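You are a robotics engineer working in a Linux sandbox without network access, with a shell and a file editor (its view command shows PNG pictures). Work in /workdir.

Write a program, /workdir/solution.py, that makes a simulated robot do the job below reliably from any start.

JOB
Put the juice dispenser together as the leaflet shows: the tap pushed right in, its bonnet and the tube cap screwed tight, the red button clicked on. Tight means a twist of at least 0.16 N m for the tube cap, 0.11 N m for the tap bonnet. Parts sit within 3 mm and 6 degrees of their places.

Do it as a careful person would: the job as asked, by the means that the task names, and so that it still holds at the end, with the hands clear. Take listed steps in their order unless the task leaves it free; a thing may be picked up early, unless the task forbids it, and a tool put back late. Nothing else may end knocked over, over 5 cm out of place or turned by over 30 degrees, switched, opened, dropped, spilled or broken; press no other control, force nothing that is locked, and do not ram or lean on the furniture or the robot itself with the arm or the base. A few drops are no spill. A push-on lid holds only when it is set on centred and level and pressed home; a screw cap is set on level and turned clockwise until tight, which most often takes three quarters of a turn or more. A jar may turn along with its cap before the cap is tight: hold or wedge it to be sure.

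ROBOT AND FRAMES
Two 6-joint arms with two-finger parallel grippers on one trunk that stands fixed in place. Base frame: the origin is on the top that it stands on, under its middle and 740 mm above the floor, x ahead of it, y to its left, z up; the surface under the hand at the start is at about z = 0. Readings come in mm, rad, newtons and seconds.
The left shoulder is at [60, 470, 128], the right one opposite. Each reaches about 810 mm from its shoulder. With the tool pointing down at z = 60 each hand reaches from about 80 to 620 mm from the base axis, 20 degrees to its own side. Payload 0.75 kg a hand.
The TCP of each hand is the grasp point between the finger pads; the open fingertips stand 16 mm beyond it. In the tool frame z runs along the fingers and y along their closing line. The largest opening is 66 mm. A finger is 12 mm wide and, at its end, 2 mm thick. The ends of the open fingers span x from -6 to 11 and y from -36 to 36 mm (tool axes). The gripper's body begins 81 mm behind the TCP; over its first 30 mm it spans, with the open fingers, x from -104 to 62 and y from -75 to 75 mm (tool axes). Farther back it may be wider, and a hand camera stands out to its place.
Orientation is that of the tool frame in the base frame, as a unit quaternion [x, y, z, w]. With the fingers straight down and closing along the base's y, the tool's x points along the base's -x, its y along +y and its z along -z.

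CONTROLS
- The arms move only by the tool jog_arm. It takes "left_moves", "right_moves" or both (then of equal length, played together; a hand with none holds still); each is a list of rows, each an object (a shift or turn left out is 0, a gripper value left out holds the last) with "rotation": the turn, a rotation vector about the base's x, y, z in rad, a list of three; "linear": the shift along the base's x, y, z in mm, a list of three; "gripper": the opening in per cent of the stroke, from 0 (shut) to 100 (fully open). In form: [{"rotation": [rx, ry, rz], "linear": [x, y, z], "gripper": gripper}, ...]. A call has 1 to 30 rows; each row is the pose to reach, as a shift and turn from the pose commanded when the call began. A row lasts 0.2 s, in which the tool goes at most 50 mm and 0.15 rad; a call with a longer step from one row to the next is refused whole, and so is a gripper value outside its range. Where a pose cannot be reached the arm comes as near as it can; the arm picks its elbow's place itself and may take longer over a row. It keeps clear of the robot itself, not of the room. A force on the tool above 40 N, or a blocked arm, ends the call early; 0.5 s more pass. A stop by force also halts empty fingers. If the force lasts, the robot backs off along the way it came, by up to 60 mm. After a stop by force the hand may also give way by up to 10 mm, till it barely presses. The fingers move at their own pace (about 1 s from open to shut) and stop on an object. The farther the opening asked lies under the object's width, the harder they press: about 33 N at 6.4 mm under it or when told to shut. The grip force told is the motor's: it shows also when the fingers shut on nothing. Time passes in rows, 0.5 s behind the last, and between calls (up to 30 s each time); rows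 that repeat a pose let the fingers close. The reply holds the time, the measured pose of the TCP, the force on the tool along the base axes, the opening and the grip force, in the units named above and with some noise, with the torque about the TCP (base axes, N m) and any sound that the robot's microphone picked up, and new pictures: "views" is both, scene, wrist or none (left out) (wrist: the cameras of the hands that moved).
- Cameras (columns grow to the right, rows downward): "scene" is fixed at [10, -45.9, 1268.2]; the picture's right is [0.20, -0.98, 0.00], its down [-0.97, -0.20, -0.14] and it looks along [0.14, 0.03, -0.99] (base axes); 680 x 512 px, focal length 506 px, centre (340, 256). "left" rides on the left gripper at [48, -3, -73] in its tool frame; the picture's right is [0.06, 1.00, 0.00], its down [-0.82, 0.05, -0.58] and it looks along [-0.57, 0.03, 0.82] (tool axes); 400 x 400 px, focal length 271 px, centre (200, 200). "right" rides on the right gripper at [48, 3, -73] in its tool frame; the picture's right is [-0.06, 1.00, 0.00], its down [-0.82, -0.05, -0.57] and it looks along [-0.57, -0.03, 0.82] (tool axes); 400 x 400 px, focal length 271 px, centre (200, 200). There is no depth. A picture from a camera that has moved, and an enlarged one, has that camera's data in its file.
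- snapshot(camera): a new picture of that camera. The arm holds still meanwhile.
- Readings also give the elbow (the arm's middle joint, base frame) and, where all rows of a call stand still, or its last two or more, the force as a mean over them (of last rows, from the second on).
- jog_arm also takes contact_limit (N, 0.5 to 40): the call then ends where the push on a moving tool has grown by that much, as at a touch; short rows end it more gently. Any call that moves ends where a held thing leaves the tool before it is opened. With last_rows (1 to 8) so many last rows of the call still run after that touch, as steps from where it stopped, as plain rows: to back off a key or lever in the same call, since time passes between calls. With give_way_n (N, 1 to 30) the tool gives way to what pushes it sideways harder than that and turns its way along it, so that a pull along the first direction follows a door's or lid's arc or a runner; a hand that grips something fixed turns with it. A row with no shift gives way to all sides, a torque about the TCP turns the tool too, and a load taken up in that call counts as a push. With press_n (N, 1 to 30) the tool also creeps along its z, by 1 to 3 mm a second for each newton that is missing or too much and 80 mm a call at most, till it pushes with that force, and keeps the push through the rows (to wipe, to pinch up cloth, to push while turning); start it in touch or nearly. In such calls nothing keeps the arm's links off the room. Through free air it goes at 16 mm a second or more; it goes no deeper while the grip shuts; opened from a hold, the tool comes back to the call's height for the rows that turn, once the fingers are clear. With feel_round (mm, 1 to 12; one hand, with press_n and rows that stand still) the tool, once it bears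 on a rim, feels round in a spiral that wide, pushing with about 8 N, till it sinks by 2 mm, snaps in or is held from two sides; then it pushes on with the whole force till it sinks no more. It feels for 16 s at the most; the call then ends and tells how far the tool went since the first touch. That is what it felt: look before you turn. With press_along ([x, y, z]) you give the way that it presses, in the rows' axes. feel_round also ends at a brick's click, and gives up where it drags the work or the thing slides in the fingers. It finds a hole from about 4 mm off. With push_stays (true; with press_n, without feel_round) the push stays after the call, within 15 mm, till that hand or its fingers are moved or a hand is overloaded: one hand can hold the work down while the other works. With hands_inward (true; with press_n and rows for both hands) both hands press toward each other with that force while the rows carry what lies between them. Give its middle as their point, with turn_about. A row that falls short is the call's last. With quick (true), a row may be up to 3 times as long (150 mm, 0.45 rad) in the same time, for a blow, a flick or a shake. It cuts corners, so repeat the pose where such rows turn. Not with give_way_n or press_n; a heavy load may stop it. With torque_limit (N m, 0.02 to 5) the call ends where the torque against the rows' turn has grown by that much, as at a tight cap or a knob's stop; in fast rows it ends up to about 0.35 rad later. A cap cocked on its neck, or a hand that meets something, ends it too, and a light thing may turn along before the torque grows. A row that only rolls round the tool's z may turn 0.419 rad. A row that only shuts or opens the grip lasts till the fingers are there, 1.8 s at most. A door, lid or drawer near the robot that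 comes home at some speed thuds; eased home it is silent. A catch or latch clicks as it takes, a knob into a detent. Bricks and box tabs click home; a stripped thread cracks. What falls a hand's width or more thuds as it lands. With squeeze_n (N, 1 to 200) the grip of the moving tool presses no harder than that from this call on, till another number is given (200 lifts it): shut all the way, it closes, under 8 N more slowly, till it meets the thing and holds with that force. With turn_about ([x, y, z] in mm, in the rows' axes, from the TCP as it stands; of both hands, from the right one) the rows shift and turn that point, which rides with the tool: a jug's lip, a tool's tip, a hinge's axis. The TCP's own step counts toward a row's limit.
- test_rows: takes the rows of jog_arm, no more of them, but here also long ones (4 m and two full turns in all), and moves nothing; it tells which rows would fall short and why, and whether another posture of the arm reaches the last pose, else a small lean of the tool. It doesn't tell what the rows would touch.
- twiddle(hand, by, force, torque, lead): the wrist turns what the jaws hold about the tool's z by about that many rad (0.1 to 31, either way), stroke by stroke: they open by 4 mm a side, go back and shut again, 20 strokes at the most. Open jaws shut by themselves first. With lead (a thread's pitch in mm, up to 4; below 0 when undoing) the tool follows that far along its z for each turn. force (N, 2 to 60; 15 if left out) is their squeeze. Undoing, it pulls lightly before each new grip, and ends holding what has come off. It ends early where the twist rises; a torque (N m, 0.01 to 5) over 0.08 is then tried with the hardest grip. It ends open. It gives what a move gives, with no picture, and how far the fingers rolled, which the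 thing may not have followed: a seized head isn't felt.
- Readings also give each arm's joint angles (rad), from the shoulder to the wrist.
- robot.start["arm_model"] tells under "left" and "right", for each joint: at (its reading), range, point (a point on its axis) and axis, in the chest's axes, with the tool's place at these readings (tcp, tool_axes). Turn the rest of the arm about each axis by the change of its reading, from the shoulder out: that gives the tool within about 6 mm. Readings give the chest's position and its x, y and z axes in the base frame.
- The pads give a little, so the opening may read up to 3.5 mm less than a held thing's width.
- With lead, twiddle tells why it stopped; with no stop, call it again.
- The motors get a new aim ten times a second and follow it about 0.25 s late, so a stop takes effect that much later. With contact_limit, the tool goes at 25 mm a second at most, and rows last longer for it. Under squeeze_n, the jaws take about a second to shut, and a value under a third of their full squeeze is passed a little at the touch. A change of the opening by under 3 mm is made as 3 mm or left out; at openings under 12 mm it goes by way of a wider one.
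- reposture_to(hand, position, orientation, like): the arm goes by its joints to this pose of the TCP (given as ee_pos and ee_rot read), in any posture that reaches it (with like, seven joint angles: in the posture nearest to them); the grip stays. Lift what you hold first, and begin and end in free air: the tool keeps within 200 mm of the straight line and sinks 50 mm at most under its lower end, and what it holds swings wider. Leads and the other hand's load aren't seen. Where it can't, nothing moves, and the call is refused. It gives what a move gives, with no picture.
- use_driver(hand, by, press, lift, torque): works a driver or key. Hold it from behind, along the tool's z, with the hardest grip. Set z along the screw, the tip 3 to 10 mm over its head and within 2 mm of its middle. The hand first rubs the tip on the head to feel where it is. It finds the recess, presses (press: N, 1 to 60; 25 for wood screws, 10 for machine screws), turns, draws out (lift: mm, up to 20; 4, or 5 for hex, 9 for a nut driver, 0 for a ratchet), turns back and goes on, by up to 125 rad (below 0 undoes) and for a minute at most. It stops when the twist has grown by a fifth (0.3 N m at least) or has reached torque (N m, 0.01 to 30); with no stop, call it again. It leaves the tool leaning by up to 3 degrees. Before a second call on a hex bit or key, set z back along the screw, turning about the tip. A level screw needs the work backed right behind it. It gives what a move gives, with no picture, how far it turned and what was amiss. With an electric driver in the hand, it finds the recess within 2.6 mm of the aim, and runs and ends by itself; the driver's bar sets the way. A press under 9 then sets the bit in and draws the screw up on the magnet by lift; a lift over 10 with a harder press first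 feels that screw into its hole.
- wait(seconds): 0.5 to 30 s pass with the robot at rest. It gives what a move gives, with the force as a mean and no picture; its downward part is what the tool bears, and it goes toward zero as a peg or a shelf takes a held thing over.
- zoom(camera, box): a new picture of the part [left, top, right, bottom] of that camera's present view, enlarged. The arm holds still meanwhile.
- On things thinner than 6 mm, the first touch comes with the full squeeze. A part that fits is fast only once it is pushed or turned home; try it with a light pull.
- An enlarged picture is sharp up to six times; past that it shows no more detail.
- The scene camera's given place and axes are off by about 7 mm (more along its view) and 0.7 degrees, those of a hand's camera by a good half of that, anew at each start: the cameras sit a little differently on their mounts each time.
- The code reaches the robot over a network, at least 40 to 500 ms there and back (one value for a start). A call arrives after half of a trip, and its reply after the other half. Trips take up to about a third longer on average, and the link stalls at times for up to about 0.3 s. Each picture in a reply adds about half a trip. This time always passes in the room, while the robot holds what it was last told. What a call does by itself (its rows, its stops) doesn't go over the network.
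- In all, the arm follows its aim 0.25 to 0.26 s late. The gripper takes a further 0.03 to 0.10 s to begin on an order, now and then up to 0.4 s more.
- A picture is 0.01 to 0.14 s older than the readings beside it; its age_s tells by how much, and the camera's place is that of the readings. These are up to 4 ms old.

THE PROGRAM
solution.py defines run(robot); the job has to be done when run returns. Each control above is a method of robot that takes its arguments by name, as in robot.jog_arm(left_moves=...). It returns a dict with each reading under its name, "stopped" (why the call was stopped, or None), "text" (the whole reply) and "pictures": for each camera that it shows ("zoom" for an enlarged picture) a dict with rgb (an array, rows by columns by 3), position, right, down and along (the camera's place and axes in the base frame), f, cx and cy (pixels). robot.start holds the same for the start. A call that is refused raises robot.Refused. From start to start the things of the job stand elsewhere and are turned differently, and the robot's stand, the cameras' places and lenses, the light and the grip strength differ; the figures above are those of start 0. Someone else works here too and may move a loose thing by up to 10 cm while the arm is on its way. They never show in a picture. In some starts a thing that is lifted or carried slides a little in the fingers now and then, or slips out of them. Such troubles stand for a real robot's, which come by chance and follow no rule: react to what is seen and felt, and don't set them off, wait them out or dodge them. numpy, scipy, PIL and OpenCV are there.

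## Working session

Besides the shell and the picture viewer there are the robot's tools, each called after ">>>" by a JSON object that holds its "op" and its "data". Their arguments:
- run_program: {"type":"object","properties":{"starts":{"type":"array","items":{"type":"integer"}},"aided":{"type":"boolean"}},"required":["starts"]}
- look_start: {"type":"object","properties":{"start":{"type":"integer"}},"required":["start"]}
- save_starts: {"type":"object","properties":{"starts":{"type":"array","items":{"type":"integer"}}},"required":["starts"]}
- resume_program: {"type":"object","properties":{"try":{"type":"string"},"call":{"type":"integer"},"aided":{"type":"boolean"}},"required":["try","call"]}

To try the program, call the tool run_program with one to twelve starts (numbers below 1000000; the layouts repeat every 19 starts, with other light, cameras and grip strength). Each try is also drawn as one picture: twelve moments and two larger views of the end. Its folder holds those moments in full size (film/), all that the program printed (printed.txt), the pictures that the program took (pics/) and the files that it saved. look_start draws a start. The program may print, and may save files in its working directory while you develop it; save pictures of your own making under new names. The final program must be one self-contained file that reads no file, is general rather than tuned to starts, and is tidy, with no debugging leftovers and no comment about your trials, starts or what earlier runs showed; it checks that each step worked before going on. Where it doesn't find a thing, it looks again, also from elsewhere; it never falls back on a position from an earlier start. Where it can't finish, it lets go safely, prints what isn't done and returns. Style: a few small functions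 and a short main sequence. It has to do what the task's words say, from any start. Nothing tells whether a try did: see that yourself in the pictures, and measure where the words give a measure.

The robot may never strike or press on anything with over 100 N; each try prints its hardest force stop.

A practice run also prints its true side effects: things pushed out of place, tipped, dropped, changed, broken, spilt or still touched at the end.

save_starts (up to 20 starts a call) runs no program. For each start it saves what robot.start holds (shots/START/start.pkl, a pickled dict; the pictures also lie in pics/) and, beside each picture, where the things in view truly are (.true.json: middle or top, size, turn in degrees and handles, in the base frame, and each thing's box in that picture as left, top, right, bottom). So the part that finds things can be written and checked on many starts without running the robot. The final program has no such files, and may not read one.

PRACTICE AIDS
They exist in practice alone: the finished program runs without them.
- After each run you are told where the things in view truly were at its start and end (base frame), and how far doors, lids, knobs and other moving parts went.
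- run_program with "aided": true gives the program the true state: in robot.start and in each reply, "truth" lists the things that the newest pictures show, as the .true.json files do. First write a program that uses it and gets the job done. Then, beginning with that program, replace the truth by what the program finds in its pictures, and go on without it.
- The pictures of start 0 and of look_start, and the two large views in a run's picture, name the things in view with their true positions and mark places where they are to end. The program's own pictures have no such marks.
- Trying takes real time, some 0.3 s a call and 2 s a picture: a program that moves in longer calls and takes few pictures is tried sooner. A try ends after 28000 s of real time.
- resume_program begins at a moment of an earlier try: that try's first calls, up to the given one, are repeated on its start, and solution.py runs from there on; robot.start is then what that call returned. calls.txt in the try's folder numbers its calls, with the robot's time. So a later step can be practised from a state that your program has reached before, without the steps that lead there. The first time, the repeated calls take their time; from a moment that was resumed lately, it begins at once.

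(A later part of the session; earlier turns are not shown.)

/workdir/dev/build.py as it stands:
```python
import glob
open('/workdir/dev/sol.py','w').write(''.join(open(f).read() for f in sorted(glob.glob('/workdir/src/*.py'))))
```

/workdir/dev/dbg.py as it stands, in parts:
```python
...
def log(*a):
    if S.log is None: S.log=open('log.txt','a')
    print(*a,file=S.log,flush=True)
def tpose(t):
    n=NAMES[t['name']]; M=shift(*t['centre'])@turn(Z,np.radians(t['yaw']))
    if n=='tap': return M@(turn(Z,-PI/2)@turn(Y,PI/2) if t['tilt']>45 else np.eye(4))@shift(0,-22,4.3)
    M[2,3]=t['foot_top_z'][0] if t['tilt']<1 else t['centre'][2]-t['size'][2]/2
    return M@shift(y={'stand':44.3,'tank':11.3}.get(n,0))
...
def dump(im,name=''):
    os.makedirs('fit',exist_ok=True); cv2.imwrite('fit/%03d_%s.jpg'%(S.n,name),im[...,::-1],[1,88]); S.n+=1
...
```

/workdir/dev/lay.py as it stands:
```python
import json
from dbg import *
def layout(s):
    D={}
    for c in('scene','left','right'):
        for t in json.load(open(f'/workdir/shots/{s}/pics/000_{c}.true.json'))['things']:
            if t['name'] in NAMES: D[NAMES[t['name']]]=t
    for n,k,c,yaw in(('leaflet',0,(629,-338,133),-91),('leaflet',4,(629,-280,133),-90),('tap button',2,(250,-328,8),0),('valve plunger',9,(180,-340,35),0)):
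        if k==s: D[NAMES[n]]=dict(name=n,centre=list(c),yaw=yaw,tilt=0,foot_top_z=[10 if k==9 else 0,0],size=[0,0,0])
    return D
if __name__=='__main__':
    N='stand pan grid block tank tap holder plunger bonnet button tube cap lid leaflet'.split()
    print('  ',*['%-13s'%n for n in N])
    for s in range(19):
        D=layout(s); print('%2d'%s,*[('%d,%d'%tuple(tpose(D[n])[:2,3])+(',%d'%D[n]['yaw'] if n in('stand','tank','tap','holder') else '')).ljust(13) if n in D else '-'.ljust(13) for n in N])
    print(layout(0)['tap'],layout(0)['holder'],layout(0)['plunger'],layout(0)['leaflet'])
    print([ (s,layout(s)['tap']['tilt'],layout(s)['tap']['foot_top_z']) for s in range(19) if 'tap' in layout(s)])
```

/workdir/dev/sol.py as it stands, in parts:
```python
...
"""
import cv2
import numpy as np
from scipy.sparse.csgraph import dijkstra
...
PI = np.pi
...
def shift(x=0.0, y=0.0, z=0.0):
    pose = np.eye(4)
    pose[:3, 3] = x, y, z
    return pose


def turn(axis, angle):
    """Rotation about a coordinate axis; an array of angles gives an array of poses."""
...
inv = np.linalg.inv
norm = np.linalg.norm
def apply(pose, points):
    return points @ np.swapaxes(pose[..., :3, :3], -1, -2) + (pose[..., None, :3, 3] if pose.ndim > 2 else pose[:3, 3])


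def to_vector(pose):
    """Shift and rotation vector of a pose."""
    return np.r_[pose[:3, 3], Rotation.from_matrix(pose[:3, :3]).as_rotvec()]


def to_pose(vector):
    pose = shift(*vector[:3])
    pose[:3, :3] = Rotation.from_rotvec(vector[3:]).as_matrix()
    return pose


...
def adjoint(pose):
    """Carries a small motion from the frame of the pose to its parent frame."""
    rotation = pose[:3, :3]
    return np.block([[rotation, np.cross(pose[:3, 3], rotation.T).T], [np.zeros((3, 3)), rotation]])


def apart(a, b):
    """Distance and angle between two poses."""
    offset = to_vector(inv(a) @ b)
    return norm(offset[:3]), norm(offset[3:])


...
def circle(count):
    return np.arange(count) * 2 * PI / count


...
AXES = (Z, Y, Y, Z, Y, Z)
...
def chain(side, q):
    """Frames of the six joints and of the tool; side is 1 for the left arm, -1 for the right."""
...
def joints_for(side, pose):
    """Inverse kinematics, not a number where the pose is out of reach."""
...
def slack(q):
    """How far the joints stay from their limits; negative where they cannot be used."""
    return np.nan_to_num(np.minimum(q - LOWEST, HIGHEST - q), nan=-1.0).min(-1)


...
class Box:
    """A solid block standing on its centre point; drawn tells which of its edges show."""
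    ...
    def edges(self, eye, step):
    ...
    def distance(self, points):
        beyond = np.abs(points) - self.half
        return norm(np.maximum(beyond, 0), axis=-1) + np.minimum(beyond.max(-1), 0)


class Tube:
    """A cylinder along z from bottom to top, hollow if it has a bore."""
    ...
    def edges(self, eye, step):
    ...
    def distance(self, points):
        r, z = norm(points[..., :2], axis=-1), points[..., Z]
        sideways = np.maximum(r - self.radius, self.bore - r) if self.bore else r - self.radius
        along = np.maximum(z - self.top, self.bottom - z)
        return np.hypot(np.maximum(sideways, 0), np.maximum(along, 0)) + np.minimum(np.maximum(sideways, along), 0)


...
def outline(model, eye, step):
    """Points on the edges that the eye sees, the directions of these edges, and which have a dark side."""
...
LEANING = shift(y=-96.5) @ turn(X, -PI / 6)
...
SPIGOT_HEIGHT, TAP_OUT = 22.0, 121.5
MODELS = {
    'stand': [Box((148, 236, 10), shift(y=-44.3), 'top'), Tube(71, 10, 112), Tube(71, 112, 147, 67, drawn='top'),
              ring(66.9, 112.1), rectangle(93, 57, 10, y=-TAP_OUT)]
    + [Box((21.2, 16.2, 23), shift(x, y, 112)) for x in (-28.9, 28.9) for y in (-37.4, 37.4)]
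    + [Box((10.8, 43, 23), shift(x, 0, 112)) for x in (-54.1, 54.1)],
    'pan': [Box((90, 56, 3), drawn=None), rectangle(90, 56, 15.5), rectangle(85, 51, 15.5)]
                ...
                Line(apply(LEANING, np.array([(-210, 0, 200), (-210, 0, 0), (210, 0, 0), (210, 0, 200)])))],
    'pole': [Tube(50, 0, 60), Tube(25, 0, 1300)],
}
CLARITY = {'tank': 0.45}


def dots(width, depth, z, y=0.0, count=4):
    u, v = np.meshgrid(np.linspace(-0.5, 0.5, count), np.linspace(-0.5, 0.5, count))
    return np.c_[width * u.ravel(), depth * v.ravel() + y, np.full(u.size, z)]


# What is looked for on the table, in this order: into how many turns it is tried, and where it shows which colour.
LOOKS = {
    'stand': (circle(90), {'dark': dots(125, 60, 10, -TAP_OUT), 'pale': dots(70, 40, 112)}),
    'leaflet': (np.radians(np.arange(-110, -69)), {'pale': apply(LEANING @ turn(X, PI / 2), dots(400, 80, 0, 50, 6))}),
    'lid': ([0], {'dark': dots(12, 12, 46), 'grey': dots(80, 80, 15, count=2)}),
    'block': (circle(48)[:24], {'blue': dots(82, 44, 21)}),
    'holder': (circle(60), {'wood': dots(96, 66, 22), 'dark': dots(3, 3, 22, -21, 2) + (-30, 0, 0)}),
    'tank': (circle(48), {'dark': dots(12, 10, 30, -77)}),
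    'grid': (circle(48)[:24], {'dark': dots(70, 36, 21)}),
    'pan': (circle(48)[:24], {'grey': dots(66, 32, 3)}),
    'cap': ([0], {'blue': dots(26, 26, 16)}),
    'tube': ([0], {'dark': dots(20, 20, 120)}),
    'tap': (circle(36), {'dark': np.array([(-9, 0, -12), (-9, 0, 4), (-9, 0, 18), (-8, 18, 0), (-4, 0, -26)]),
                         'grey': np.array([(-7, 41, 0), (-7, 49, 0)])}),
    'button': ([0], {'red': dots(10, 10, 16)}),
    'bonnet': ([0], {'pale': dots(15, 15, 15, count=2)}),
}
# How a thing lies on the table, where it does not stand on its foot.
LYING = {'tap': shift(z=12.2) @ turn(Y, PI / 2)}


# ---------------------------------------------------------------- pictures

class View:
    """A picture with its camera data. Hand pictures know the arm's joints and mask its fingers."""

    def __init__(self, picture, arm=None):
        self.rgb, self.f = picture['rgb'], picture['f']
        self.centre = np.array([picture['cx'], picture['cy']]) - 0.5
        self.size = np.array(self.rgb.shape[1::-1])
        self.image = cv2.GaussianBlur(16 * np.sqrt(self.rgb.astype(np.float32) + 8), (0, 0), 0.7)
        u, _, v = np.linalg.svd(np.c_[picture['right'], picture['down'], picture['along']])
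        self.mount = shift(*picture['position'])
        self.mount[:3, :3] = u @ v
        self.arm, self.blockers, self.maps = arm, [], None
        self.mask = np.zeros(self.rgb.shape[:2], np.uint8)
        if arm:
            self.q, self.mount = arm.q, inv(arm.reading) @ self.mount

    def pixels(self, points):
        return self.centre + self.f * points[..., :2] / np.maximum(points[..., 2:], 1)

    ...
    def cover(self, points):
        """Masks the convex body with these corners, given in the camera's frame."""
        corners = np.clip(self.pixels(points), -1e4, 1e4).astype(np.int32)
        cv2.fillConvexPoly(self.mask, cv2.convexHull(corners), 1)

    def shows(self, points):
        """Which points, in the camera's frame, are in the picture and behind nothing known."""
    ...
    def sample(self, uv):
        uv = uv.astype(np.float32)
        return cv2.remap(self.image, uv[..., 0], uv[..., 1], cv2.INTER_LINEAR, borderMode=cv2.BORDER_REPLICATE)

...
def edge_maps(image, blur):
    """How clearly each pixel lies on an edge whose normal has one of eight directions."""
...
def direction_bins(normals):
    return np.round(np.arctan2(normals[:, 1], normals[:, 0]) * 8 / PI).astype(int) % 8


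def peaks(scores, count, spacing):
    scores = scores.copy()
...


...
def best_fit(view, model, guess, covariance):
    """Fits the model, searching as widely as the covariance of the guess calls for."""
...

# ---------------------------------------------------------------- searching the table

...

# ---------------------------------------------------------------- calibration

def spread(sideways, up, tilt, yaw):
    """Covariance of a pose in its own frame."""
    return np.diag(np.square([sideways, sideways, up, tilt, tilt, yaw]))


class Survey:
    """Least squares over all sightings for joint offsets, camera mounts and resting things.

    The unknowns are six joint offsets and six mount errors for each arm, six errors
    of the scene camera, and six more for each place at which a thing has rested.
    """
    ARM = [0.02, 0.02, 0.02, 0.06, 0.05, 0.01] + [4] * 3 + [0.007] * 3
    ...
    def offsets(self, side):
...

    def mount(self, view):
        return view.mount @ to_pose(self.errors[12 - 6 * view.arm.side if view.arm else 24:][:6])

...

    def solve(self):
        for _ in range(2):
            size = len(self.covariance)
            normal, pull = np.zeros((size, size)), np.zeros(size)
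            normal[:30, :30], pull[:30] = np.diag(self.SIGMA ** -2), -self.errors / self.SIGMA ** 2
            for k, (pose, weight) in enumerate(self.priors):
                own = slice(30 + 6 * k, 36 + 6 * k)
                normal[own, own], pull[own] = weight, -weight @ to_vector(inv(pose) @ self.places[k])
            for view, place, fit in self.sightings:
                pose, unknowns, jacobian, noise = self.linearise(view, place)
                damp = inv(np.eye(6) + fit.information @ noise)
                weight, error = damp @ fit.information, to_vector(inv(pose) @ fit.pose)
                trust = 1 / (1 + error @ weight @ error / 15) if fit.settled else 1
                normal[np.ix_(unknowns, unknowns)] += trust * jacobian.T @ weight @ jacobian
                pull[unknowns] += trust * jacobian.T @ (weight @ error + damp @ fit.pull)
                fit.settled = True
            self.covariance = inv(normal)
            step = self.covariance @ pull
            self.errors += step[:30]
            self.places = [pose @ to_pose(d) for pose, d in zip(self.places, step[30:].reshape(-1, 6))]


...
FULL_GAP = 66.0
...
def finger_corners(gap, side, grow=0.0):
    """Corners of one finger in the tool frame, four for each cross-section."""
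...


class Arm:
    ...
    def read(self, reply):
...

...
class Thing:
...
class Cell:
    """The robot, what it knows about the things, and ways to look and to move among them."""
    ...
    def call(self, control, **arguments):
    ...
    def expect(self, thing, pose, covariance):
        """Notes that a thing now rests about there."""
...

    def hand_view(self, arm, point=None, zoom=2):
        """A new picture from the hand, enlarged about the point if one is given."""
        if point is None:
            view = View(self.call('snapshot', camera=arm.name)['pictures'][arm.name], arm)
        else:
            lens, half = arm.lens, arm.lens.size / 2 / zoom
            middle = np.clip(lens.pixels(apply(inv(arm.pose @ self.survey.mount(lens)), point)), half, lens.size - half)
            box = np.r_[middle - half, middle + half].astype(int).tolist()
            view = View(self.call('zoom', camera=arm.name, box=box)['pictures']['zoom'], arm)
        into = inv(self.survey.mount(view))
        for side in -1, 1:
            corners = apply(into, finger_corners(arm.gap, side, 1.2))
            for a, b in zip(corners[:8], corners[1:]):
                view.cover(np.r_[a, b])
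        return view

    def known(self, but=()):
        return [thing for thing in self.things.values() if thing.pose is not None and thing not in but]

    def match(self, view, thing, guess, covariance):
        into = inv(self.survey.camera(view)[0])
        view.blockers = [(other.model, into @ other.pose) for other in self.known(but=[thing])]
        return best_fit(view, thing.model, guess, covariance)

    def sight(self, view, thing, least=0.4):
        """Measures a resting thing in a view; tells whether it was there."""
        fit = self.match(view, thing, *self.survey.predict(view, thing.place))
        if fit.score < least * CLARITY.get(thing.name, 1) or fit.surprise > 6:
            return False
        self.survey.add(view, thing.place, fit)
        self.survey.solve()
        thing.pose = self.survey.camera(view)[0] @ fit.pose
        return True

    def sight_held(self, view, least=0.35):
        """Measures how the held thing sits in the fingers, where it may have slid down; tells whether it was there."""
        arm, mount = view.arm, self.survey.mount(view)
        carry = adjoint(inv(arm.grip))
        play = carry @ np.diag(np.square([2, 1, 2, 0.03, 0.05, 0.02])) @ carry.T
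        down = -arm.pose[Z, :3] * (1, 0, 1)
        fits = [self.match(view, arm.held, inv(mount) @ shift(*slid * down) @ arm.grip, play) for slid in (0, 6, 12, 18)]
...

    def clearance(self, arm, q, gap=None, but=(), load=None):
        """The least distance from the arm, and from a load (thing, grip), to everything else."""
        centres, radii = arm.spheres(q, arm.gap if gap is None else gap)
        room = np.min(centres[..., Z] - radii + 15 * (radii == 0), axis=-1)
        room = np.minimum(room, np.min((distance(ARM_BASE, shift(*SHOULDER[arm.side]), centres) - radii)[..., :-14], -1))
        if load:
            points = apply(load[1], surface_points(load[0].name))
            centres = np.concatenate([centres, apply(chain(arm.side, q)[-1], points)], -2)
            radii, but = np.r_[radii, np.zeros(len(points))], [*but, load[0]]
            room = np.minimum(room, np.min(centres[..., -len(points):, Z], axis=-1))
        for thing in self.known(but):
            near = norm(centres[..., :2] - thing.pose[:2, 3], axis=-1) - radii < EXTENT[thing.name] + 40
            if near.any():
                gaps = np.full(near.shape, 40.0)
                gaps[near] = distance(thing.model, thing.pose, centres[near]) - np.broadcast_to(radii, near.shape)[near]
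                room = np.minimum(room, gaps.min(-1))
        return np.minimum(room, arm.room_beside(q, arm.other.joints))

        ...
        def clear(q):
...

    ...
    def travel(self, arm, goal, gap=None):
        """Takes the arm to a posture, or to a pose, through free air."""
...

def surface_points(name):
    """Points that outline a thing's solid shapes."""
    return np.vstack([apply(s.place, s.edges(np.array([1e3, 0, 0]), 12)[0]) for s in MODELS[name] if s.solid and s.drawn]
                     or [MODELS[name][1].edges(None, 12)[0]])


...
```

View /workdir/pics/a.png

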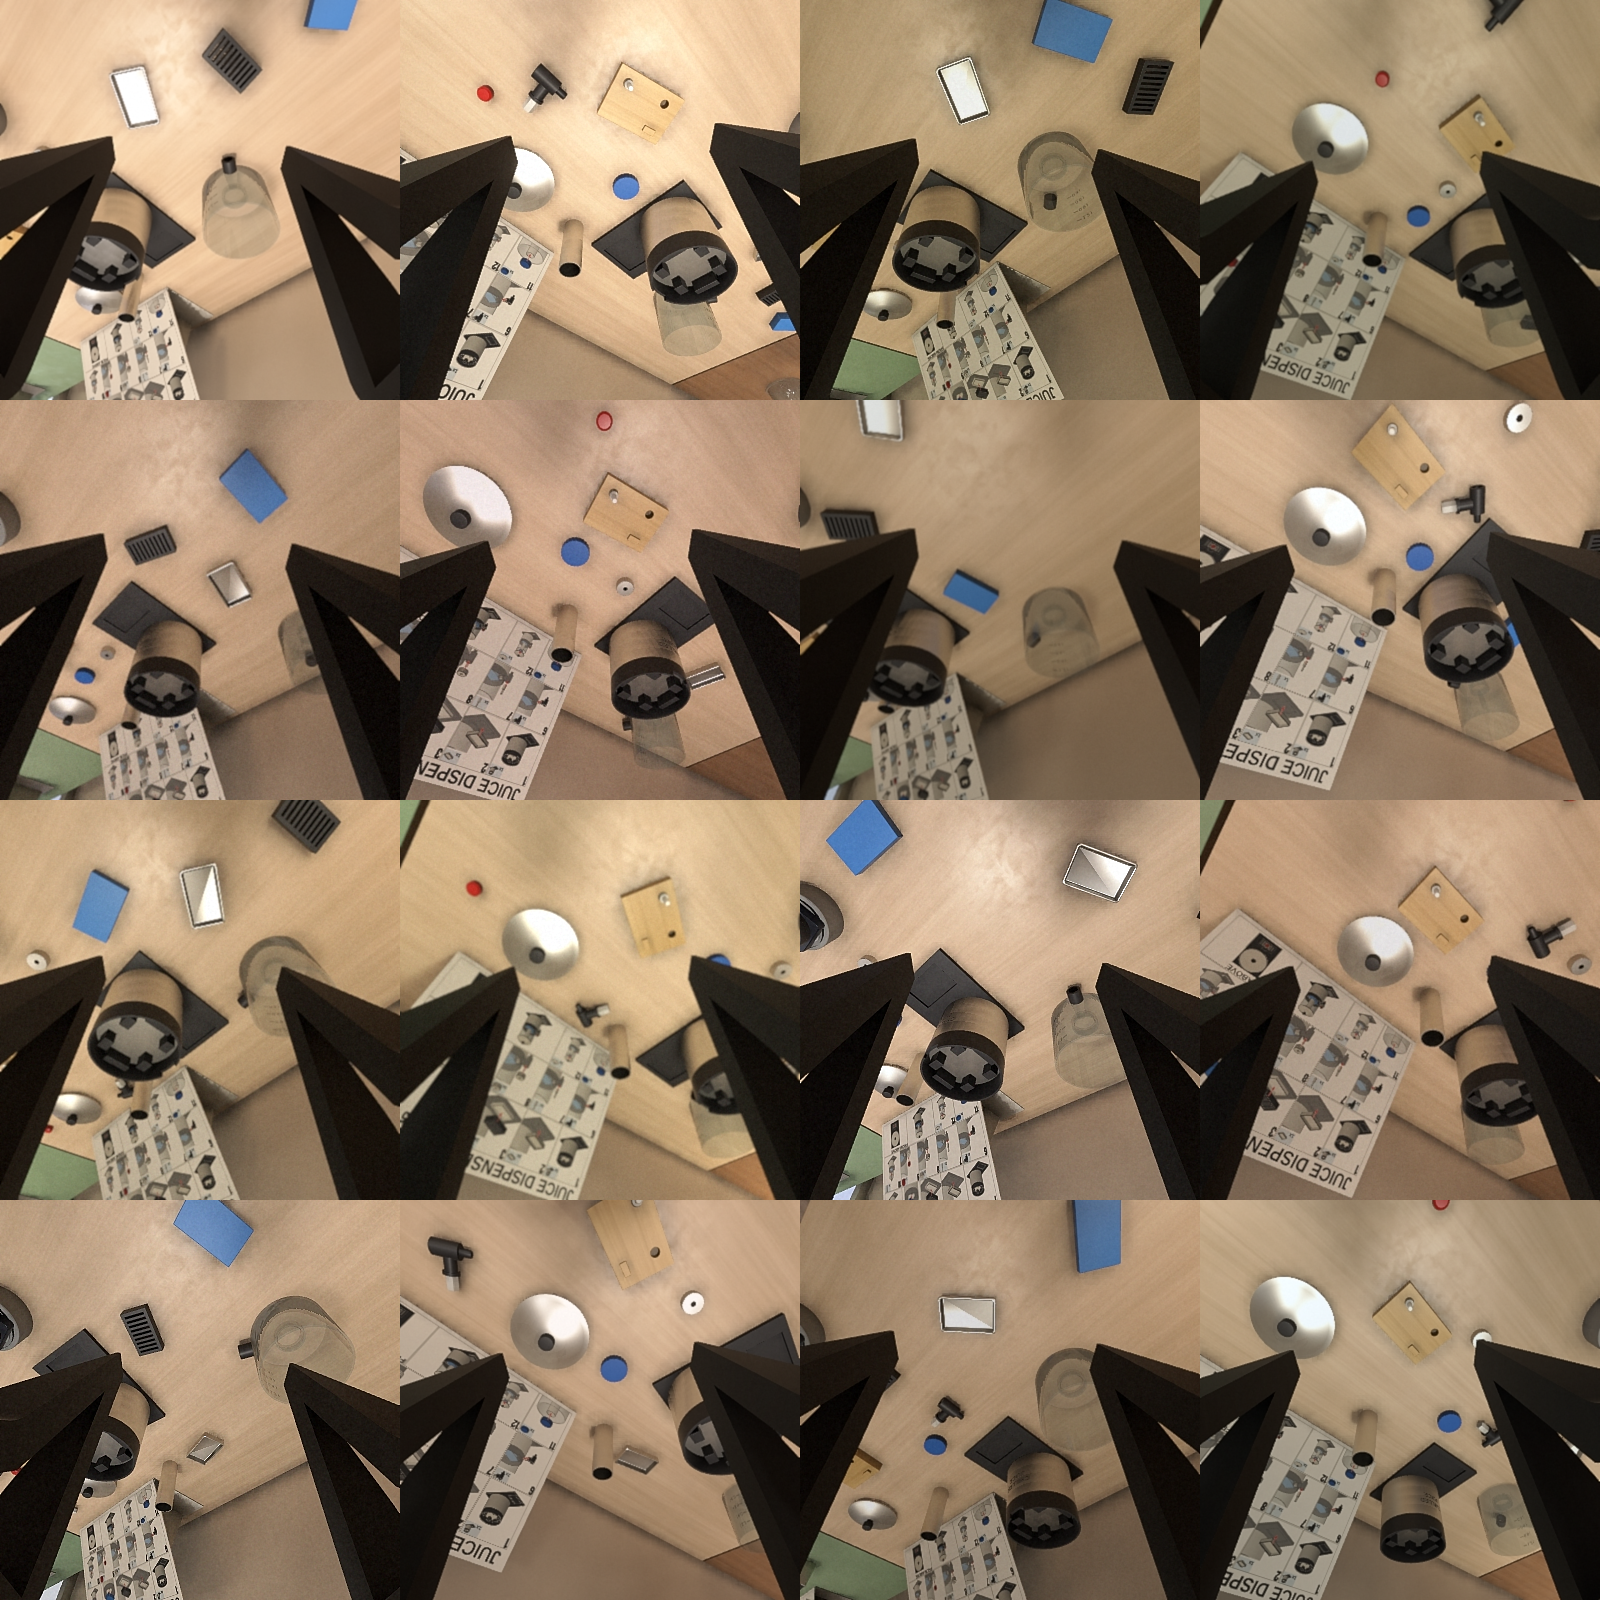

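```bash
cd /workdir; cp -r src src_old; cp dev/sol.py dev/sol_old.py
cd dev; cat > conv.py <<'E'
# convert the saved surveys into plain data
import pickle,numpy as np,sol
for s in (38,40,42,47,50,53,54,55):
    c,scene,views,n=pickle.load(open(f'/workdir/runs/065_start{s}/survey.pkl','rb'))
    f=lambda v: dict(rgb=v.rgb,f=v.f,centre=v.centre,mount=v.mount,mask=v.mask,side=v.arm.side if v.arm else 0,q=getattr(v,'q',None))
    pickle.dump(dict(errors=c.survey.errors,cov=c.survey.covariance[:30,:30],stand=c.survey.places[0],views=[f(v) for v in [scene]+views]),open(f'/workdir/runs/065_start{s}/plain.pkl','wb'))
print(np.round(sol.joints_for(1,sol.shift(460,470,320)@sol.turn(1,np.pi)),2))
E
python3 conv.py
cd ..; python3 - <<'E'
import re
p='src/c_vision.py'; s=open(p).read()
s=s.replace('''class View:
    """A picture with its camera data. Hand pictures know the arm's joints and mask its fingers."""
''','''# Where a picture was taken from: the arm's side (0 for the scene camera), its joints, and the camera's pose on it.
Stance = namedtuple('Stance', 'side q mount')


class View:
    """A picture with its camera data."""
''')
s=s.replace('''        self.mount = shift(*picture['position'])
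        self.mount[:3, :3] = u @ v
        self.arm, self.blockers, self.maps = arm, [], None
        self.mask = np.zeros(self.rgb.shape[:2], np.uint8)
        if arm:
            self.q, self.mount = arm.q, inv(arm.reading) @ self.mount
''','''        camera = shift(*picture['position'])
        camera[:3, :3] = u @ v
        self.stance = Stance(arm.side, arm.q, inv(arm.reading) @ camera) if arm else Stance(0, None, camera)
        self.mask = np.zeros(self.rgb.shape[:2], np.uint8)
        self.blockers, self.maps, self.table = [], None, None
''')
a=s.index('# ---------------------------------------------------------------- searching the table'); b=s.index('# ---------------------------------------------------------------- calibration')
s=s[:a]+'''# ---------------------------------------------------------------- searching a picture

TABLE = np.array([(-60, -600), (700, 600)])


def table_grid(corners, step):
    """Points of the table top between two corners, in rows of rising y."""
    x, y = np.meshgrid(*(np.arange(low, high, step) for low, high in np.transpose(corners)))
    return np.stack([x, y, 0 * x], -1)


def colour_maps(image, table):
    """How clearly each pixel has each colour, judged against the colour of the table."""
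    r, g, b = np.moveaxis(2 * np.log(image / table), -1, 0)
    grey = np.minimum(2 * (b - r) - 0.14, 0.7 - (b - r))
    cues = {'blue': b - r - 0.6, 'red': r - g - 0.35, 'dark': np.minimum(-g - 0.45, 0.6 - np.abs(b - r)),
            'grey': np.minimum(grey, g + 0.55), 'pale': np.minimum(grey, g + 0.2), 'wood': np.minimum(2 * (r - b) - 0.18, g + 0.4)}
    return {name: np.clip(0.5 + 4 * cue, 0, 1) for name, cue in cues.items()}


def tint(view, name, pose):
    """How well the colours fit a thing at this pose in the camera's frame."""
    return np.mean([colour_maps(view.sample(view.pixels(apply(pose, at))[None]), view.table)[colour].mean()
                    for colour, at in LOOKS[name][1].items()])


class Overhead:
    """A view redrawn from straight above, in layers for the heights at which a thing's edges lie."""
    CELL, STOREY, BORDER = 2.0, 8.0, 130

    def __init__(self, view, camera):
        self.view, self.camera, self.layers = view, camera, {}
        spots = table_grid(TABLE, 20).reshape(-1, 3)
        spots = spots[view.shows(apply(inv(camera), spots)) & (norm(spots - camera[:3, 3], axis=1) < 1.8 * camera[Z, 3])]
        view.table = np.median(view.sample(view.pixels(apply(inv(camera), spots))[None])[0], axis=0)
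        self.middle = spots.mean(0)
        self.ground = table_grid([spots.min(0)[:2] - 20, spots.max(0)[:2] + 20], self.CELL)

    def layer(self, storey):
        if storey not in self.layers:
            uv = self.view.pixels(apply(inv(self.camera), self.ground + (0, 0, storey * self.STOREY))).astype(np.float32)
            image, seen = self.view.sample(uv), cv2.remap(1 - self.view.mask, uv, None, cv2.INTER_NEAREST)
            maps = {**dict(enumerate(edge_maps(image, 1.0))), **colour_maps(image, self.view.table)}
            self.layers[storey] = {key: np.pad(np.uint8(255 * plane * seen), self.BORDER) for key, plane in maps.items()}
        return self.layers[storey]

    def gather(self, keys, points):
        """For each spot of the table the mean of the named maps at these offsets from it."""
        rows, columns = self.ground.shape[:2]
        storeys = np.round(points[:, Z] / self.STOREY).astype(int)
        slant = (self.camera[:2, 3] - self.middle[:2]) / self.camera[Z, 3]
        cells = np.round((points[:, :2] + np.outer(storeys * self.STOREY - points[:, Z], slant)) / self.CELL).astype(int)
        total = np.zeros((rows, columns), np.uint16)
        for key, storey, (u, v) in zip(keys, storeys, cells + self.BORDER):
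            total += self.layer(storey)[key][v:v + rows, u:u + columns]
        return total / np.float32(255 * len(points))

    def candidates(self, name):
        """The likeliest poses of a thing, each after its score."""
        poses, colours = LOOKS[name]
        best, which = np.zeros(self.ground.shape[:2], np.float32), np.zeros(self.ground.shape[:2], int)
        for k, pose in enumerate(poses):
            eye = apply(inv(shift(*self.middle) @ pose), self.camera[:3, 3])
            points, ways, _ = outline(MODELS[name], eye, 3 + EXTENT[name] / 12)
            points, ways = apply(pose, points), ways @ pose[:3, :3].T
            level = np.abs(ways[:, Z]) < 0.9
            scores = self.gather(direction_bins(ways[level, 1::-1] * (1, -1)), points[level])
            scores *= 0.3 + sum(self.gather([colour] * len(at), apply(pose, at)) for colour, at in colours.items()) / len(colours)
            which[scores > best], best = k, np.maximum(best, scores)
        return [(score, shift(*self.ground[v, u]) @ poses[which[v, u]]) for u, v, score in peaks(best, 4, 8)]


'''+s[b:]
s=s.replace('''    return np.diag(np.square([sideways, sideways, up, tilt, tilt, yaw]))

''','''    return np.diag(np.square([sideways, sideways, up, tilt, tilt, yaw]))


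def on_table(pose, sideways, yaw):
    """Covariance of the pose of a thing that rests on the table, whichever side is up."""
    carry = adjoint(inv(pose) @ shift(*pose[:3, 3]))
    return carry @ spread(sideways, 0.4, 0.004, yaw) @ carry.T

''')
a=s.index('    def mount(self, view):'); b=s.index('    def solve(self):')
s=s[:a]+'''    def mount(self, stance):
        return stance.mount @ to_pose(self.errors[12 - 6 * stance.side if stance.side else 24:][:6])

    def camera(self, stance):
        """The camera's pose, and how it moves with the thirty calibration errors."""
        side, first, jacobian = stance.side, 6 - 6 * stance.side, np.zeros((6, 30))
        if not side:
            jacobian[:, 24:] = np.eye(6)
            return self.mount(stance), jacobian
        frames = chain(side, stance.q + self.offsets(side))
        pose = frames[-1] @ self.mount(stance)
        for j, axis in enumerate(AXES):
            jacobian[:, first + j] = adjoint(inv(pose) @ frames[j])[:, 3 + axis] * (-side if axis == Z else 1)
        jacobian[:, first + 6:first + 12] = np.eye(6)
        return pose, jacobian

    def add_place(self, pose, covariance):
        self.places.append(pose)
        self.priors.append((pose, inv(covariance)))
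        self.covariance = np.pad(self.covariance, (0, 6))
        self.covariance[-6:, -6:] = covariance
        return len(self.places) - 1

    def linearise(self, stance, pose):
        """A pose as the camera should see it, how that moves with the errors and the pose, and the noise left over."""
        camera, jacobian = self.camera(stance)
        pose = inv(camera) @ pose
        carry = adjoint(inv(pose))
        return pose, np.c_[-carry @ jacobian, np.eye(6)], carry @ self.CAMERA_NOISE @ carry.T + self.MODEL_NOISE

    def predict(self, stance, place):
        """A place as the camera should see it, with its covariance."""
        pose, jacobian, noise = self.linearise(stance, self.places[place])
        unknowns = np.r_[0:30, 30 + 6 * place:36 + 6 * place]
        return pose, jacobian @ self.covariance[np.ix_(unknowns, unknowns)] @ jacobian.T + noise

    def preview(self, stance, pose):
        """The same for a pose that is taken to be exact."""
        pose, jacobian, noise = self.linearise(stance, pose)
        return pose, jacobian[:, :30] @ self.covariance[:30, :30] @ jacobian[:, :30].T + noise

'''+s[b:]
s=s.replace('''            for view, place, fit in self.sightings:
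                pose, unknowns, jacobian, noise = self.linearise(view, place)
''','''            for stance, place, fit in self.sightings:
                pose, jacobian, noise = self.linearise(stance, self.places[place])
                unknowns = np.r_[0:30, 30 + 6 * place:36 + 6 * place]
''')
open(p,'w').write(s)

p='src/a_geometry.py'; s=open(p).read()
s=s.replace('import cv2\n','from collections import namedtuple\n\nimport cv2\n')
open(p,'w').write(s)

p='src/b_parts.py'; s=open(p).read()
a=s.index("    'pole':")
s=s[:a]+'''    'pole': [Tube(50, 0, 60), Tube(25, 0, 1300)],
    'clutter': [Box((1600, 1600, 130))],
}
CLARITY = {'tank': 0.45}


def surface_points(model):
    """Points that outline the solid shapes of a model."""
    return np.vstack([apply(s.place, s.edges(np.array([1e3, 0, 0]), 12)[0]) for s in model if s.solid and s.drawn]
                     or [model[1].edges(None, 12)[0]])


SURFACE = {name: surface_points(model) for name, model in MODELS.items()}
EXTENT = {name: norm(points[:, :2], axis=1).max() for name, points in SURFACE.items()}


def dots(width, depth, z, y=0.0, count=4):
    u, v = np.meshgrid(np.linspace(-0.5, 0.5, count), np.linspace(-0.5, 0.5, count))
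    return np.c_[width * u.ravel(), depth * v.ravel() + y, np.full(u.size, z)]


def turns(count, share=1.0):
    return turn(Z, circle(count) * share)


# What is looked for on the table, large things first: in which poses it is tried, and where it shows which colour.
LOOKS = {
    'stand': (turns(90), {'dark': dots(125, 60, 10, -TAP_OUT), 'pale': dots(70, 40, 112)}),
    'leaflet': (turn(Z, np.radians(np.arange(-120, -59))), {'pale': apply(LEANING @ turn(X, PI / 2), dots(400, 80, 0, 50, 6))}),
    'lid': (turns(1), {'dark': dots(12, 12, 46), 'grey': dots(80, 80, 15, count=2)}),
    'block': (turns(24, 0.5), {'blue': dots(82, 44, 21)}),
    'holder': (turns(60), {'wood': dots(96, 66, 22), 'dark': dots(3, 3, 22, -21, 2) + (-30, 0, 0)}),
    'tank': (turns(48), {'dark': dots(12, 10, 30, -77)}),
    'grid': (turns(24, 0.5), {'dark': dots(70, 36, 21)}),
    'pan': (turns(24, 0.5), {'grey': dots(66, 32, 3)}),
    'cap': (turns(1), {'blue': dots(26, 26, 16)}),
    'tube': (turns(1), {'dark': dots(20, 20, 120)}),
    'tap': (np.concatenate([turns(36) @ shift(z=12.2) @ turn(Y, roll) for roll in (PI / 2, -PI / 2)]),
            {'dark': np.array([(0, 0, -12), (0, 0, 4), (0, 0, 18), (0, 18, 0), (0, 0, -26)]), 'grey': np.array([(0, 43, 0), (0, 50, 0)])}),
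    'button': (turns(1), {'red': dots(10, 10, 16)}),
    'bonnet': (turns(1), {'pale': dots(15, 15, 15, count=2)}),
}
'''
open(p,'w').write(s)

p='src/d_robot.py'; s=open(p).read()
s=s[:s.index('\n\ndef surface_points')]
s=s.replace('surface_points(load[0].name)','SURFACE[load[0].name]')
a=s.index('    def hand_view('); b=s.index('    def clearance(')
s=s[:a]+'''    def hand_view(self, arm, point=None, zoom=2):
        """A new picture from the hand with the fingers masked, enlarged about the point if one is given."""
        lens, mount = arm.lens, self.survey.mount(arm.lens.stance)
        if point is None:
            view = arm.lens = View(self.call('snapshot', camera=arm.name)['pictures'][arm.name], arm)
        else:
            half = lens.size / 2 / zoom
            middle = np.clip(lens.pixels(apply(inv(arm.pose @ mount), point)), half, lens.size - half)
            box = np.r_[middle - half, middle + half].astype(int).tolist()
            view = View(self.call('zoom', camera=arm.name, box=box)['pictures']['zoom'], arm)
        for side in -1, 1:
            corners = apply(inv(mount), finger_corners(arm.gap, side, 1.2))
            for a, b in zip(corners[:8], corners[1:]):
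                view.cover(np.r_[a, b])
        return view

    def known(self, but=()):
        return [thing for thing in self.things.values() if thing.pose is not None and thing not in but]

    def in_view(self, view, thing, pose):
        """The share of a thing that the view would show at this pose; notes in the view what stands in the way."""
        into = inv(self.survey.camera(view.stance)[0])
        view.blockers = [(other.model, into @ other.pose) for other in self.known(but=[thing, self.things['clutter']])]
        return view.shows(apply(into @ pose, SURFACE[thing.name])).mean()

    def match(self, view, thing, guess, covariance):
        self.in_view(view, thing, np.eye(4))
        return best_fit(view, thing.model, guess, covariance)

    def sight(self, view, thing, least=0.4):
        """Measures a resting thing in a view; tells whether it was there."""
        fit = self.match(view, thing, *self.survey.predict(view.stance, thing.place))
        if fit.score < least * CLARITY.get(thing.name, 1) or fit.surprise > 6:
            return False
        self.survey.sightings.append((view.stance, thing.place, fit))
        self.survey.solve()
        thing.pose = self.survey.camera(view.stance)[0] @ fit.pose
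        return True

    def sight_held(self, view, arm, least=0.35):
        """Measures how the held thing sits in the fingers, where it may have slid down; tells whether it was there."""
        mount, carry = self.survey.mount(view.stance), adjoint(inv(arm.grip))
        play = carry @ np.diag(np.square([2, 1, 2, 0.03, 0.05, 0.02])) @ carry.T
        down = -arm.pose[Z, :3] * (1, 0, 1)
        fits = [self.match(view, arm.held, inv(mount) @ shift(*slid * down) @ arm.grip, play) for slid in (0, 6, 12, 18)]
        fit = max(fits, key=lambda fit: fit.score - 0.03 * fits.index(fit))
        if fit.score < least * CLARITY.get(arm.held.name, 1):
            return False
        arm.grip = mount @ fit.pose
        arm.held.pose = arm.pose @ arm.grip
        return True

'''+s[b:]
open(p,'w').write(s)
E
rm src/e_handling.py
cat > src/e_looking.py <<'E'


# ---------------------------------------------------------------- finding things

REST = np.array([0, -0.2, 0.9, 0, 1.9, 0])
# Postures from which a hand overlooks its half of the table.
STATIONS = np.array([(waist, -0.45, 1.49, 0, 2.08, 0) for waist in (0.15, 0.8, 1.45)]
                    + [(waist, 0.17, 0.94, 0, 2.03, 0) for waist in (1.15, 0.75, 0.35)])
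HAND_CAMERA = np.array([48, 0, -73.0])
FREE_SIGHT = np.array([-np.sin(0.36), 0, np.cos(0.36)])


def station_views(cell):
    views = []
    for arm in cell.arms:
        for q in STATIONS:
            if cell.clearance(arm, q, FULL_GAP) > 25:
                cell.travel(arm, q, FULL_GAP)
                views.append(cell.hand_view(arm))
        cell.travel(arm, REST)
    return views


def viewpoints(cell, arm, point, distances, count, room=30):
    """Free postures, as unlike each other as may be, in which the hand's camera sees the point ahead of the fingers."""
    spin, lean, roll = cell.random.uniform((-PI, 0, -PI), (PI, 0.8, PI), (1500, 3)).T
    poses = turn(Z, spin) @ turn(Y, lean) @ turn(Z, roll) @ turn(Y, PI)
    sight = HAND_CAMERA + cell.random.uniform(*distances, (len(poses), 1)) * FREE_SIGHT
    poses[:, :3, 3] = point - np.einsum('nij,nj->ni', poses[:, :3, :3], sight)
    q = joints_for(arm.side, poses[poses[:, Z, :3] @ FREE_SIGHT < -0.7])
    q = q[(slack(q) > 0.05) & (np.abs(q[:, 3]) < 1.3)]
    q = q[cell.clearance(arm, q, FULL_GAP) > room] if len(q) else q
    chosen = list(q[norm(q - arm.joints, axis=1).argsort()[:1]])
    while 0 < len(chosen) < min(count, len(q)):
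        chosen.append(q[norm((q[:, None] - chosen) * (2, 2, 2, 1.5, 1.5, 0.8), axis=2).min(1).argmax()])
    return chosen


def views_of(cell, arm, point, distances, count, room=30):
    """Takes pictures of a point from several sides, one after the other."""
    postures = viewpoints(cell, arm, point, distances, count, room)
    while postures:
        cell.travel(arm, postures.pop(int(norm(np.array(postures) - arm.joints, axis=1).argmin())), FULL_GAP)
        yield cell.hand_view(arm)


def overlaps(cell, thing, pose):
    """Whether a thing at this pose would stand inside another one."""
    points = apply(pose, SURFACE[thing.name])
    return any(np.mean(distance(other.model, other.pose, points) < 1) > 0.15
               for other in cell.known(but=[thing, cell.things['clutter']]))


def support(cell, views, thing, pose):
    """How strongly the views agree that the thing is at this pose."""
    merits = []
    for view in views:
        if cell.in_view(view, thing, pose) > 0.6:
            guess, doubt = cell.survey.preview(view.stance, pose)
            fit = cell.match(view, thing, guess, doubt + on_table(pose, 2, 0.05))
            merits.append(min(fit.score / CLARITY.get(thing.name, 1), 1) * (0.3 + tint(view, thing.name, fit.pose)))
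    return sum(sorted(merits)[::-1] * 0.7 ** np.arange(len(merits))) / (0.4 + sum(0.7 ** np.arange(len(merits))))


def search(cell, views, things):
    """Looks for things anywhere on the table; returns those that it does not find."""
    hints = {thing: [] for thing in things}
    for view in views:
        view.blockers = []
        overhead = Overhead(view, cell.survey.camera(view.stance)[0])
        for thing in things:
            thing.pose = None
            hints[thing] += overhead.candidates(thing.name)
    for thing in things:
        poses = []
        for _, pose in sorted(hints[thing], key=lambda hint: -hint[0]):
            if len(poses) < 6 and not overlaps(cell, thing, pose) and all(np.dot(apart(pose, p), (1, 40)) > 14 for p in poses):
                poses.append(pose)
        merits = [support(cell, views, thing, pose) for pose in poses]
        if max(merits, default=0) > 0.3:
            pose = poses[int(np.argmax(merits))]
            cell.expect(thing, pose, on_table(pose, 20, 0.1))
            sight_in(cell, views, thing)
    return [thing for thing in things if thing.pose is None]


def sight_in(cell, views, thing):
    """Measures a thing in those views that show most of it; tells in how many it was seen."""
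    seen = sum(cell.in_view(view, thing, thing.pose) > 0.6 and cell.sight(view, thing) for view in views)
    thing.pose = cell.survey.places[thing.place]
    return seen
E
cd dev; python3 build.py; cat > t13.py <<'E'
import sys
import numpy as np, pickle, time, sol
from sol import *
from dbg import tpose,vec
import dbg
from lay import layout
Cell.match=lambda self,view,thing,guess,cov:(self.in_view(view,thing,np.eye(4)),best_fit(view,thing.model,guess,cov))[1]
def mk(d):
    v=View(dict(rgb=d['rgb'],f=d['f'],cx=d['centre'][0]+.5,cy=d['centre'][1]+.5,right=[1,0,0],down=[0,1,0],along=[0,0,1],position=[0,0,0]))
    v.stance=Stance(d['side'],d['q'],d['mount']); v.mask=d['mask']; return v
def load(s):
    d=pickle.load(open(f'/workdir/runs/065_start{s}/plain.pkl','rb')); c=Cell.__new__(Cell); c.survey=Survey(); c.things={n:Thing(n) for n in MODELS}; c.things['pole'].pose=np.eye(4)
    return c,d,[mk(x) for x in d['views']],layout(s%19)
sup=sol.support; M=[]
def support(cell,views,thing,pose):
    r=sup(cell,views,thing,pose); M.append((thing.name,r,pose)); return r
sol.support=support
def report(c,D,names):
    out=[]
    for n in names:
        T=tpose(D[n]); sym={1:1e-9,24:PI}.get(len(LOOKS[n][0]),2*PI)
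        good=lambda P: norm(P[:2,3]-T[:2,3])<30 and abs((to_vector(P@inv(T))[5]+sym/2)%sym-sym/2)<.3 and P[2,0]*T[2,0]>-.5
        t=[r for m,r,P in M if m==n and good(P)]; f=[r for m,r,P in M if m==n and not good(P)]; P=c.things[n].pose
        out.append('%s %.2f/%.2f %s'%(n,max(t,default=0),max(f,default=0),'NONE' if P is None else '%.0f'%norm(P[:2,3]-T[:2,3])+('' if good(P) else ' BAD')))
    M.clear(); return ' | '.join(out)
if __name__=='__main__':
  for s in map(int,sys.argv[1:]):
    c,d,V,D=load(s); T=c.things; t=time.time()
    search(c,V[:1],[T['stand']]); print(s,report(c,D,['stand']),'%.0fs'%(time.time()-t),end='; ')
    print(sight_in(c,V[1:],T['stand']),end='; ')
    search(c,V,[T['leaflet']]); print(report(c,D,['stand','leaflet']),'%.0fs'%(time.time()-t))
    names=list(LOOKS)[2:]; search(c,V[1:],[T[n] for n in names]); print('   ',report(c,D,names),'%.0fs'%(time.time()-t))
    print('   ',np.degrees(c.survey.errors-d['errors'])[[0,1,2,3,4,5,12,13,14,15,16,17]])
E
(python3 t13.py 38 40 42 47 > /tmp/a.txt 2>&1 &  python3 t13.py 50 53 54 55 > /tmp/b.txt 2>&1; wait); cat /tmp/a.txt /tmp/b.txt
```

```text
[-0.    0.21  0.98 -0.    1.95 -0.  ]
38 stand 0.75/0.74 4 3s; 8; stand 0.00/0.00 4 | leaflet 0.78/0.53 9 10s
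    lid 0.76/0.05 10 | block 0.91/0.32 1 | holder 0.57/0.38 8 | tank 0.99/0.54 5 | grid 0.78/0.05 2 | pan 0.66/0.46 4 | cap 0.84/0.07 7 | tube 0.67/0.18 7 | tap 0.78/0.03 9 | button 0.70/0.26 9 | bonnet 0.73/0.26 4 33s
    [ 0.3 -0.  -0.8  0.1  1.   0.1  0.  -0.3  0.9  0.1 -0.8  0.2]
40 stand 0.00/0.00 NONE 1s; Traceback (most recent call last):
  File "/workdir/dev/t13.py", line 30, in <module>
    print(sight_in(c,V[1:],T['stand']),end='; ')
          ~~~~~~~~^^^^^^^^^^^^^^^^^^^^
  File "/workdir/dev/sol.py", line 1047, in sight_in
    seen = sum(cell.in_view(view, thing, thing.pose) > 0.6 and cell.sight(view, thing) for view in views)
  File "/workdir/dev/sol.py", line 1047, in <genexpr>
    seen = sum(cell.in_view(view, thing, thing.pose) > 0.6 and cell.sight(view, thing) for view in views)
               ~~~~~~~~~~~~^^^^^^^^^^^^^^^^^^^^^^^^^
  File "/workdir/dev/sol.py", line 869, in in_view
    return view.shows(apply(into @ pose, SURFACE[thing.name])).mean()
                            ~~~~~^~~~~~
ValueError: matmul: Input operand 1 does not have enough dimensions (has 0, gufunc core with signature (n?,k),(k,m?)->(n?,m?) requires 1)
50 stand 0.69/0.70 19 3s; 5; stand 0.00/0.00 5 | leaflet 0.73/0.49 2 10s
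    lid 0.77/0.17 1 | block 0.88/0.27 3 | holder 0.49/0.32 1 | tank 1.03/0.49 2 | grid 0.73/0.02 2 | pan 0.79/0.06 2 | cap 0.86/0.03 1 | tube 0.48/0.25 51 BAD | tap 0.55/0.02 2 | button 0.36/0.27 2 | bonnet 0.71/0.05 0 34s
    [-0.1  0.3 -0.5 -0.1  0.6  0.1 -0.2 -0.5 -0.1 -0.2  0.7 -0.1]
53 stand 0.64/0.00 7 3s; 7; stand 0.00/0.00 5 | leaflet 0.75/0.49 5 10s
    lid 0.79/0.07 6 | block 0.95/0.31 8 | holder 0.62/0.48 5 | tank 1.12/0.35 6 | grid 0.44/0.07 5 | pan 0.79/0.04 6 | cap 1.05/0.07 6 | tube 0.81/0.03 5 | tap 0.80/0.03 5 | button 0.74/0.12 6 | bonnet 0.81/0.31 7 32s
    [ 0.  -0.3  1.1 -0.5 -1.  -0.   0.3 -0.7  1.4  0.5 -0.9  0.2]
54 stand 0.50/0.50 13 3s; 6; stand 0.00/0.00 6 | leaflet 0.76/0.47 6 10s
    lid 0.83/0.03 4 | block 0.95/0.33 7 | holder 0.44/0.41 3 | tank 0.96/0.04 9 | grid 1.01/0.38 7 | pan 0.69/0.39 6 | cap 0.93/0.07 5 | tube 0.83/0.30 8 | tap 0.75/0.04 4 | button 0.71/0.13 3 | bonnet 0.92/0.21 4 33s
    [ 0.  -0.2 -0.9  0.6  1.3  0.1 -0.4 -0.   0.1 -0.1 -0.  -0.2]
55 stand 0.52/0.51 7 3s; 5; stand 0.00/0.00 2 | leaflet 0.84/0.56 2 11s
    lid 0.84/0.17 4 | block 1.00/0.33 6 | holder 0.57/0.46 3 | tank 0.95/0.44 5 | grid 0.99/0.35 4 | pan 0.78/0.24 7 | cap 0.98/0.06 4 | tube 0.71/0.28 4 | tap 0.76/0.45 5 | button 0.71/0.10 3 | bonnet 0.78/0.33 4 36s
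    [-0.   0.1  1.   0.7 -1.2  0.2  0.1  0.7 -1.   0.3  0.5  0.2]
```

```bash
cd /workdir; python3 - <<'E'
p='src/e_looking.py'; s=open(p).read()
a=s.index('def support(')
s=s[:a]+'''def support(cell, views, thing, pose):
    """How strongly the views agree that the thing is at this pose, and the sightings that speak for it."""
    merits, sightings = [], []
    for view in views:
        if cell.in_view(view, thing, pose) > 0.5:
            guess, doubt = cell.survey.preview(view.stance, pose)
            fit = cell.match(view, thing, guess, doubt + on_table(pose, 2, 0.05))
            merits.append(min(fit.score / CLARITY.get(thing.name, 1), 1) * (0.3 + tint(view, thing.name, fit.pose)))
            sightings += [(view.stance, fit)] * (merits[-1] > 0.3)
    weights = 0.7 ** np.arange(len(merits))
    return np.dot(sorted(merits, reverse=True), weights) / (0.4 + weights.sum()), sightings


def search(cell, views, things):
    """Looks for things anywhere on the table; returns those that it does not find."""
    hints = {thing: [] for thing in things}
    for view in views:
        view.blockers = []
        overhead = Overhead(view, cell.survey.camera(view.stance)[0])
        for thing in things:
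            thing.pose = None
            hints[thing] += overhead.candidates(thing.name)
    for thing in things:
        poses = []
        for _, pose in sorted(hints[thing], key=lambda hint: -hint[0]):
            if len(poses) < 6 and not overlaps(cell, thing, pose) and all(np.dot(apart(pose, p), (1, 40)) > 14 for p in poses):
                poses.append(pose)
        merit, sightings, pose = max(((*support(cell, views, thing, pose), pose) for pose in poses),
                                     key=lambda found: found[0], default=(0, [], None))
        if merit > 0.3:
            cell.expect(thing, pose, on_table(pose, 30, 0.2))
            cell.survey.sightings += [(stance, thing.place, fit) for stance, fit in sightings]
            cell.survey.solve()
            thing.pose = cell.survey.places[thing.place]
    return [thing for thing in things if thing.pose is None]


def sight_in(cell, views, thing):
    """Measures a thing in those views that show most of it; tells in how many it was seen."""
    seen = sum(cell.in_view(view, thing, thing.pose) > 0.5 and cell.sight(view, thing) for view in views)
    thing.pose = cell.survey.places[thing.place]
    return seen
'''
open(p,'w').write(s)
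E
cd dev; python3 build.py; sed -i 's/M.append((thing.name,r,pose))/M.append((thing.name,r[0],pose))/' t13.py; cat > t14.py <<'E'
from t13 import *
ims=[]
for s in (38,40,42,47,50,53,54,55):
    c,d,V,D=load(s); T=c.things
    search(c,V[:1],[T['stand']]); print(s,[(round(r,2),vec(inv(tpose(D['stand']))@P)[[0,1,5]].round().tolist()) for _,r,P in M],c.in_view(V[0],T['stand'],tpose(D['stand']))); M.clear()
    ims.append(V[0].rgb)
cv2.imwrite('/workdir/pics/a.png',np.vstack([np.hstack(ims[i:i+2]) for i in(0,4)])[...,::-1])
E
python3 t14.py
```

```text
Traceback (most recent call last):
  File "/workdir/dev/t14.py", line 5, in <module>
    search(c,V[:1],[T['stand']]); print(s,[(round(r,2),vec(inv(tpose(D['stand']))@P)[[0,1,5]].round().tolist()) for _,r,P in M],c.in_view(V[0],T['stand'],tpose(D['stand']))); M.clear()
    ~~~~~~^^^^^^^^^^^^^^^^^^^^^^
  File "/workdir/dev/sol.py", line 1039, in search
    merit, sightings, pose = max(((*support(cell, views, thing, pose), pose) for pose in poses),
                             ~~~^^^^^^^^^^^^^^^^^^^^^^^^^^^^^^^^^^^^^^^^^^^^^^^^^^^^^^^^^^^^^^^^
  File "/workdir/dev/sol.py", line 1039, in <genexpr>
    merit, sightings, pose = max(((*support(cell, views, thing, pose), pose) for pose in poses),
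                                    ~~~~~~~^^^^^^^^^^^^^^^^^^^^^^^^^^
  File "/workdir/dev/t13.py", line 16, in support
    r=sup(cell,views,thing,pose); M.append((thing.name,r[0],pose)); return r
  File "/workdir/dev/sol.py", line 1020, in support
    sightings += [(view.stance, fit)] * (merits[-1] > 0.3)
                 ~~~~~~~~~~~~~~~~~~~~~^~~~~~~~~~~~~~~~~~~~
TypeError: can't multiply sequence by non-int of type 'numpy.bool'
```

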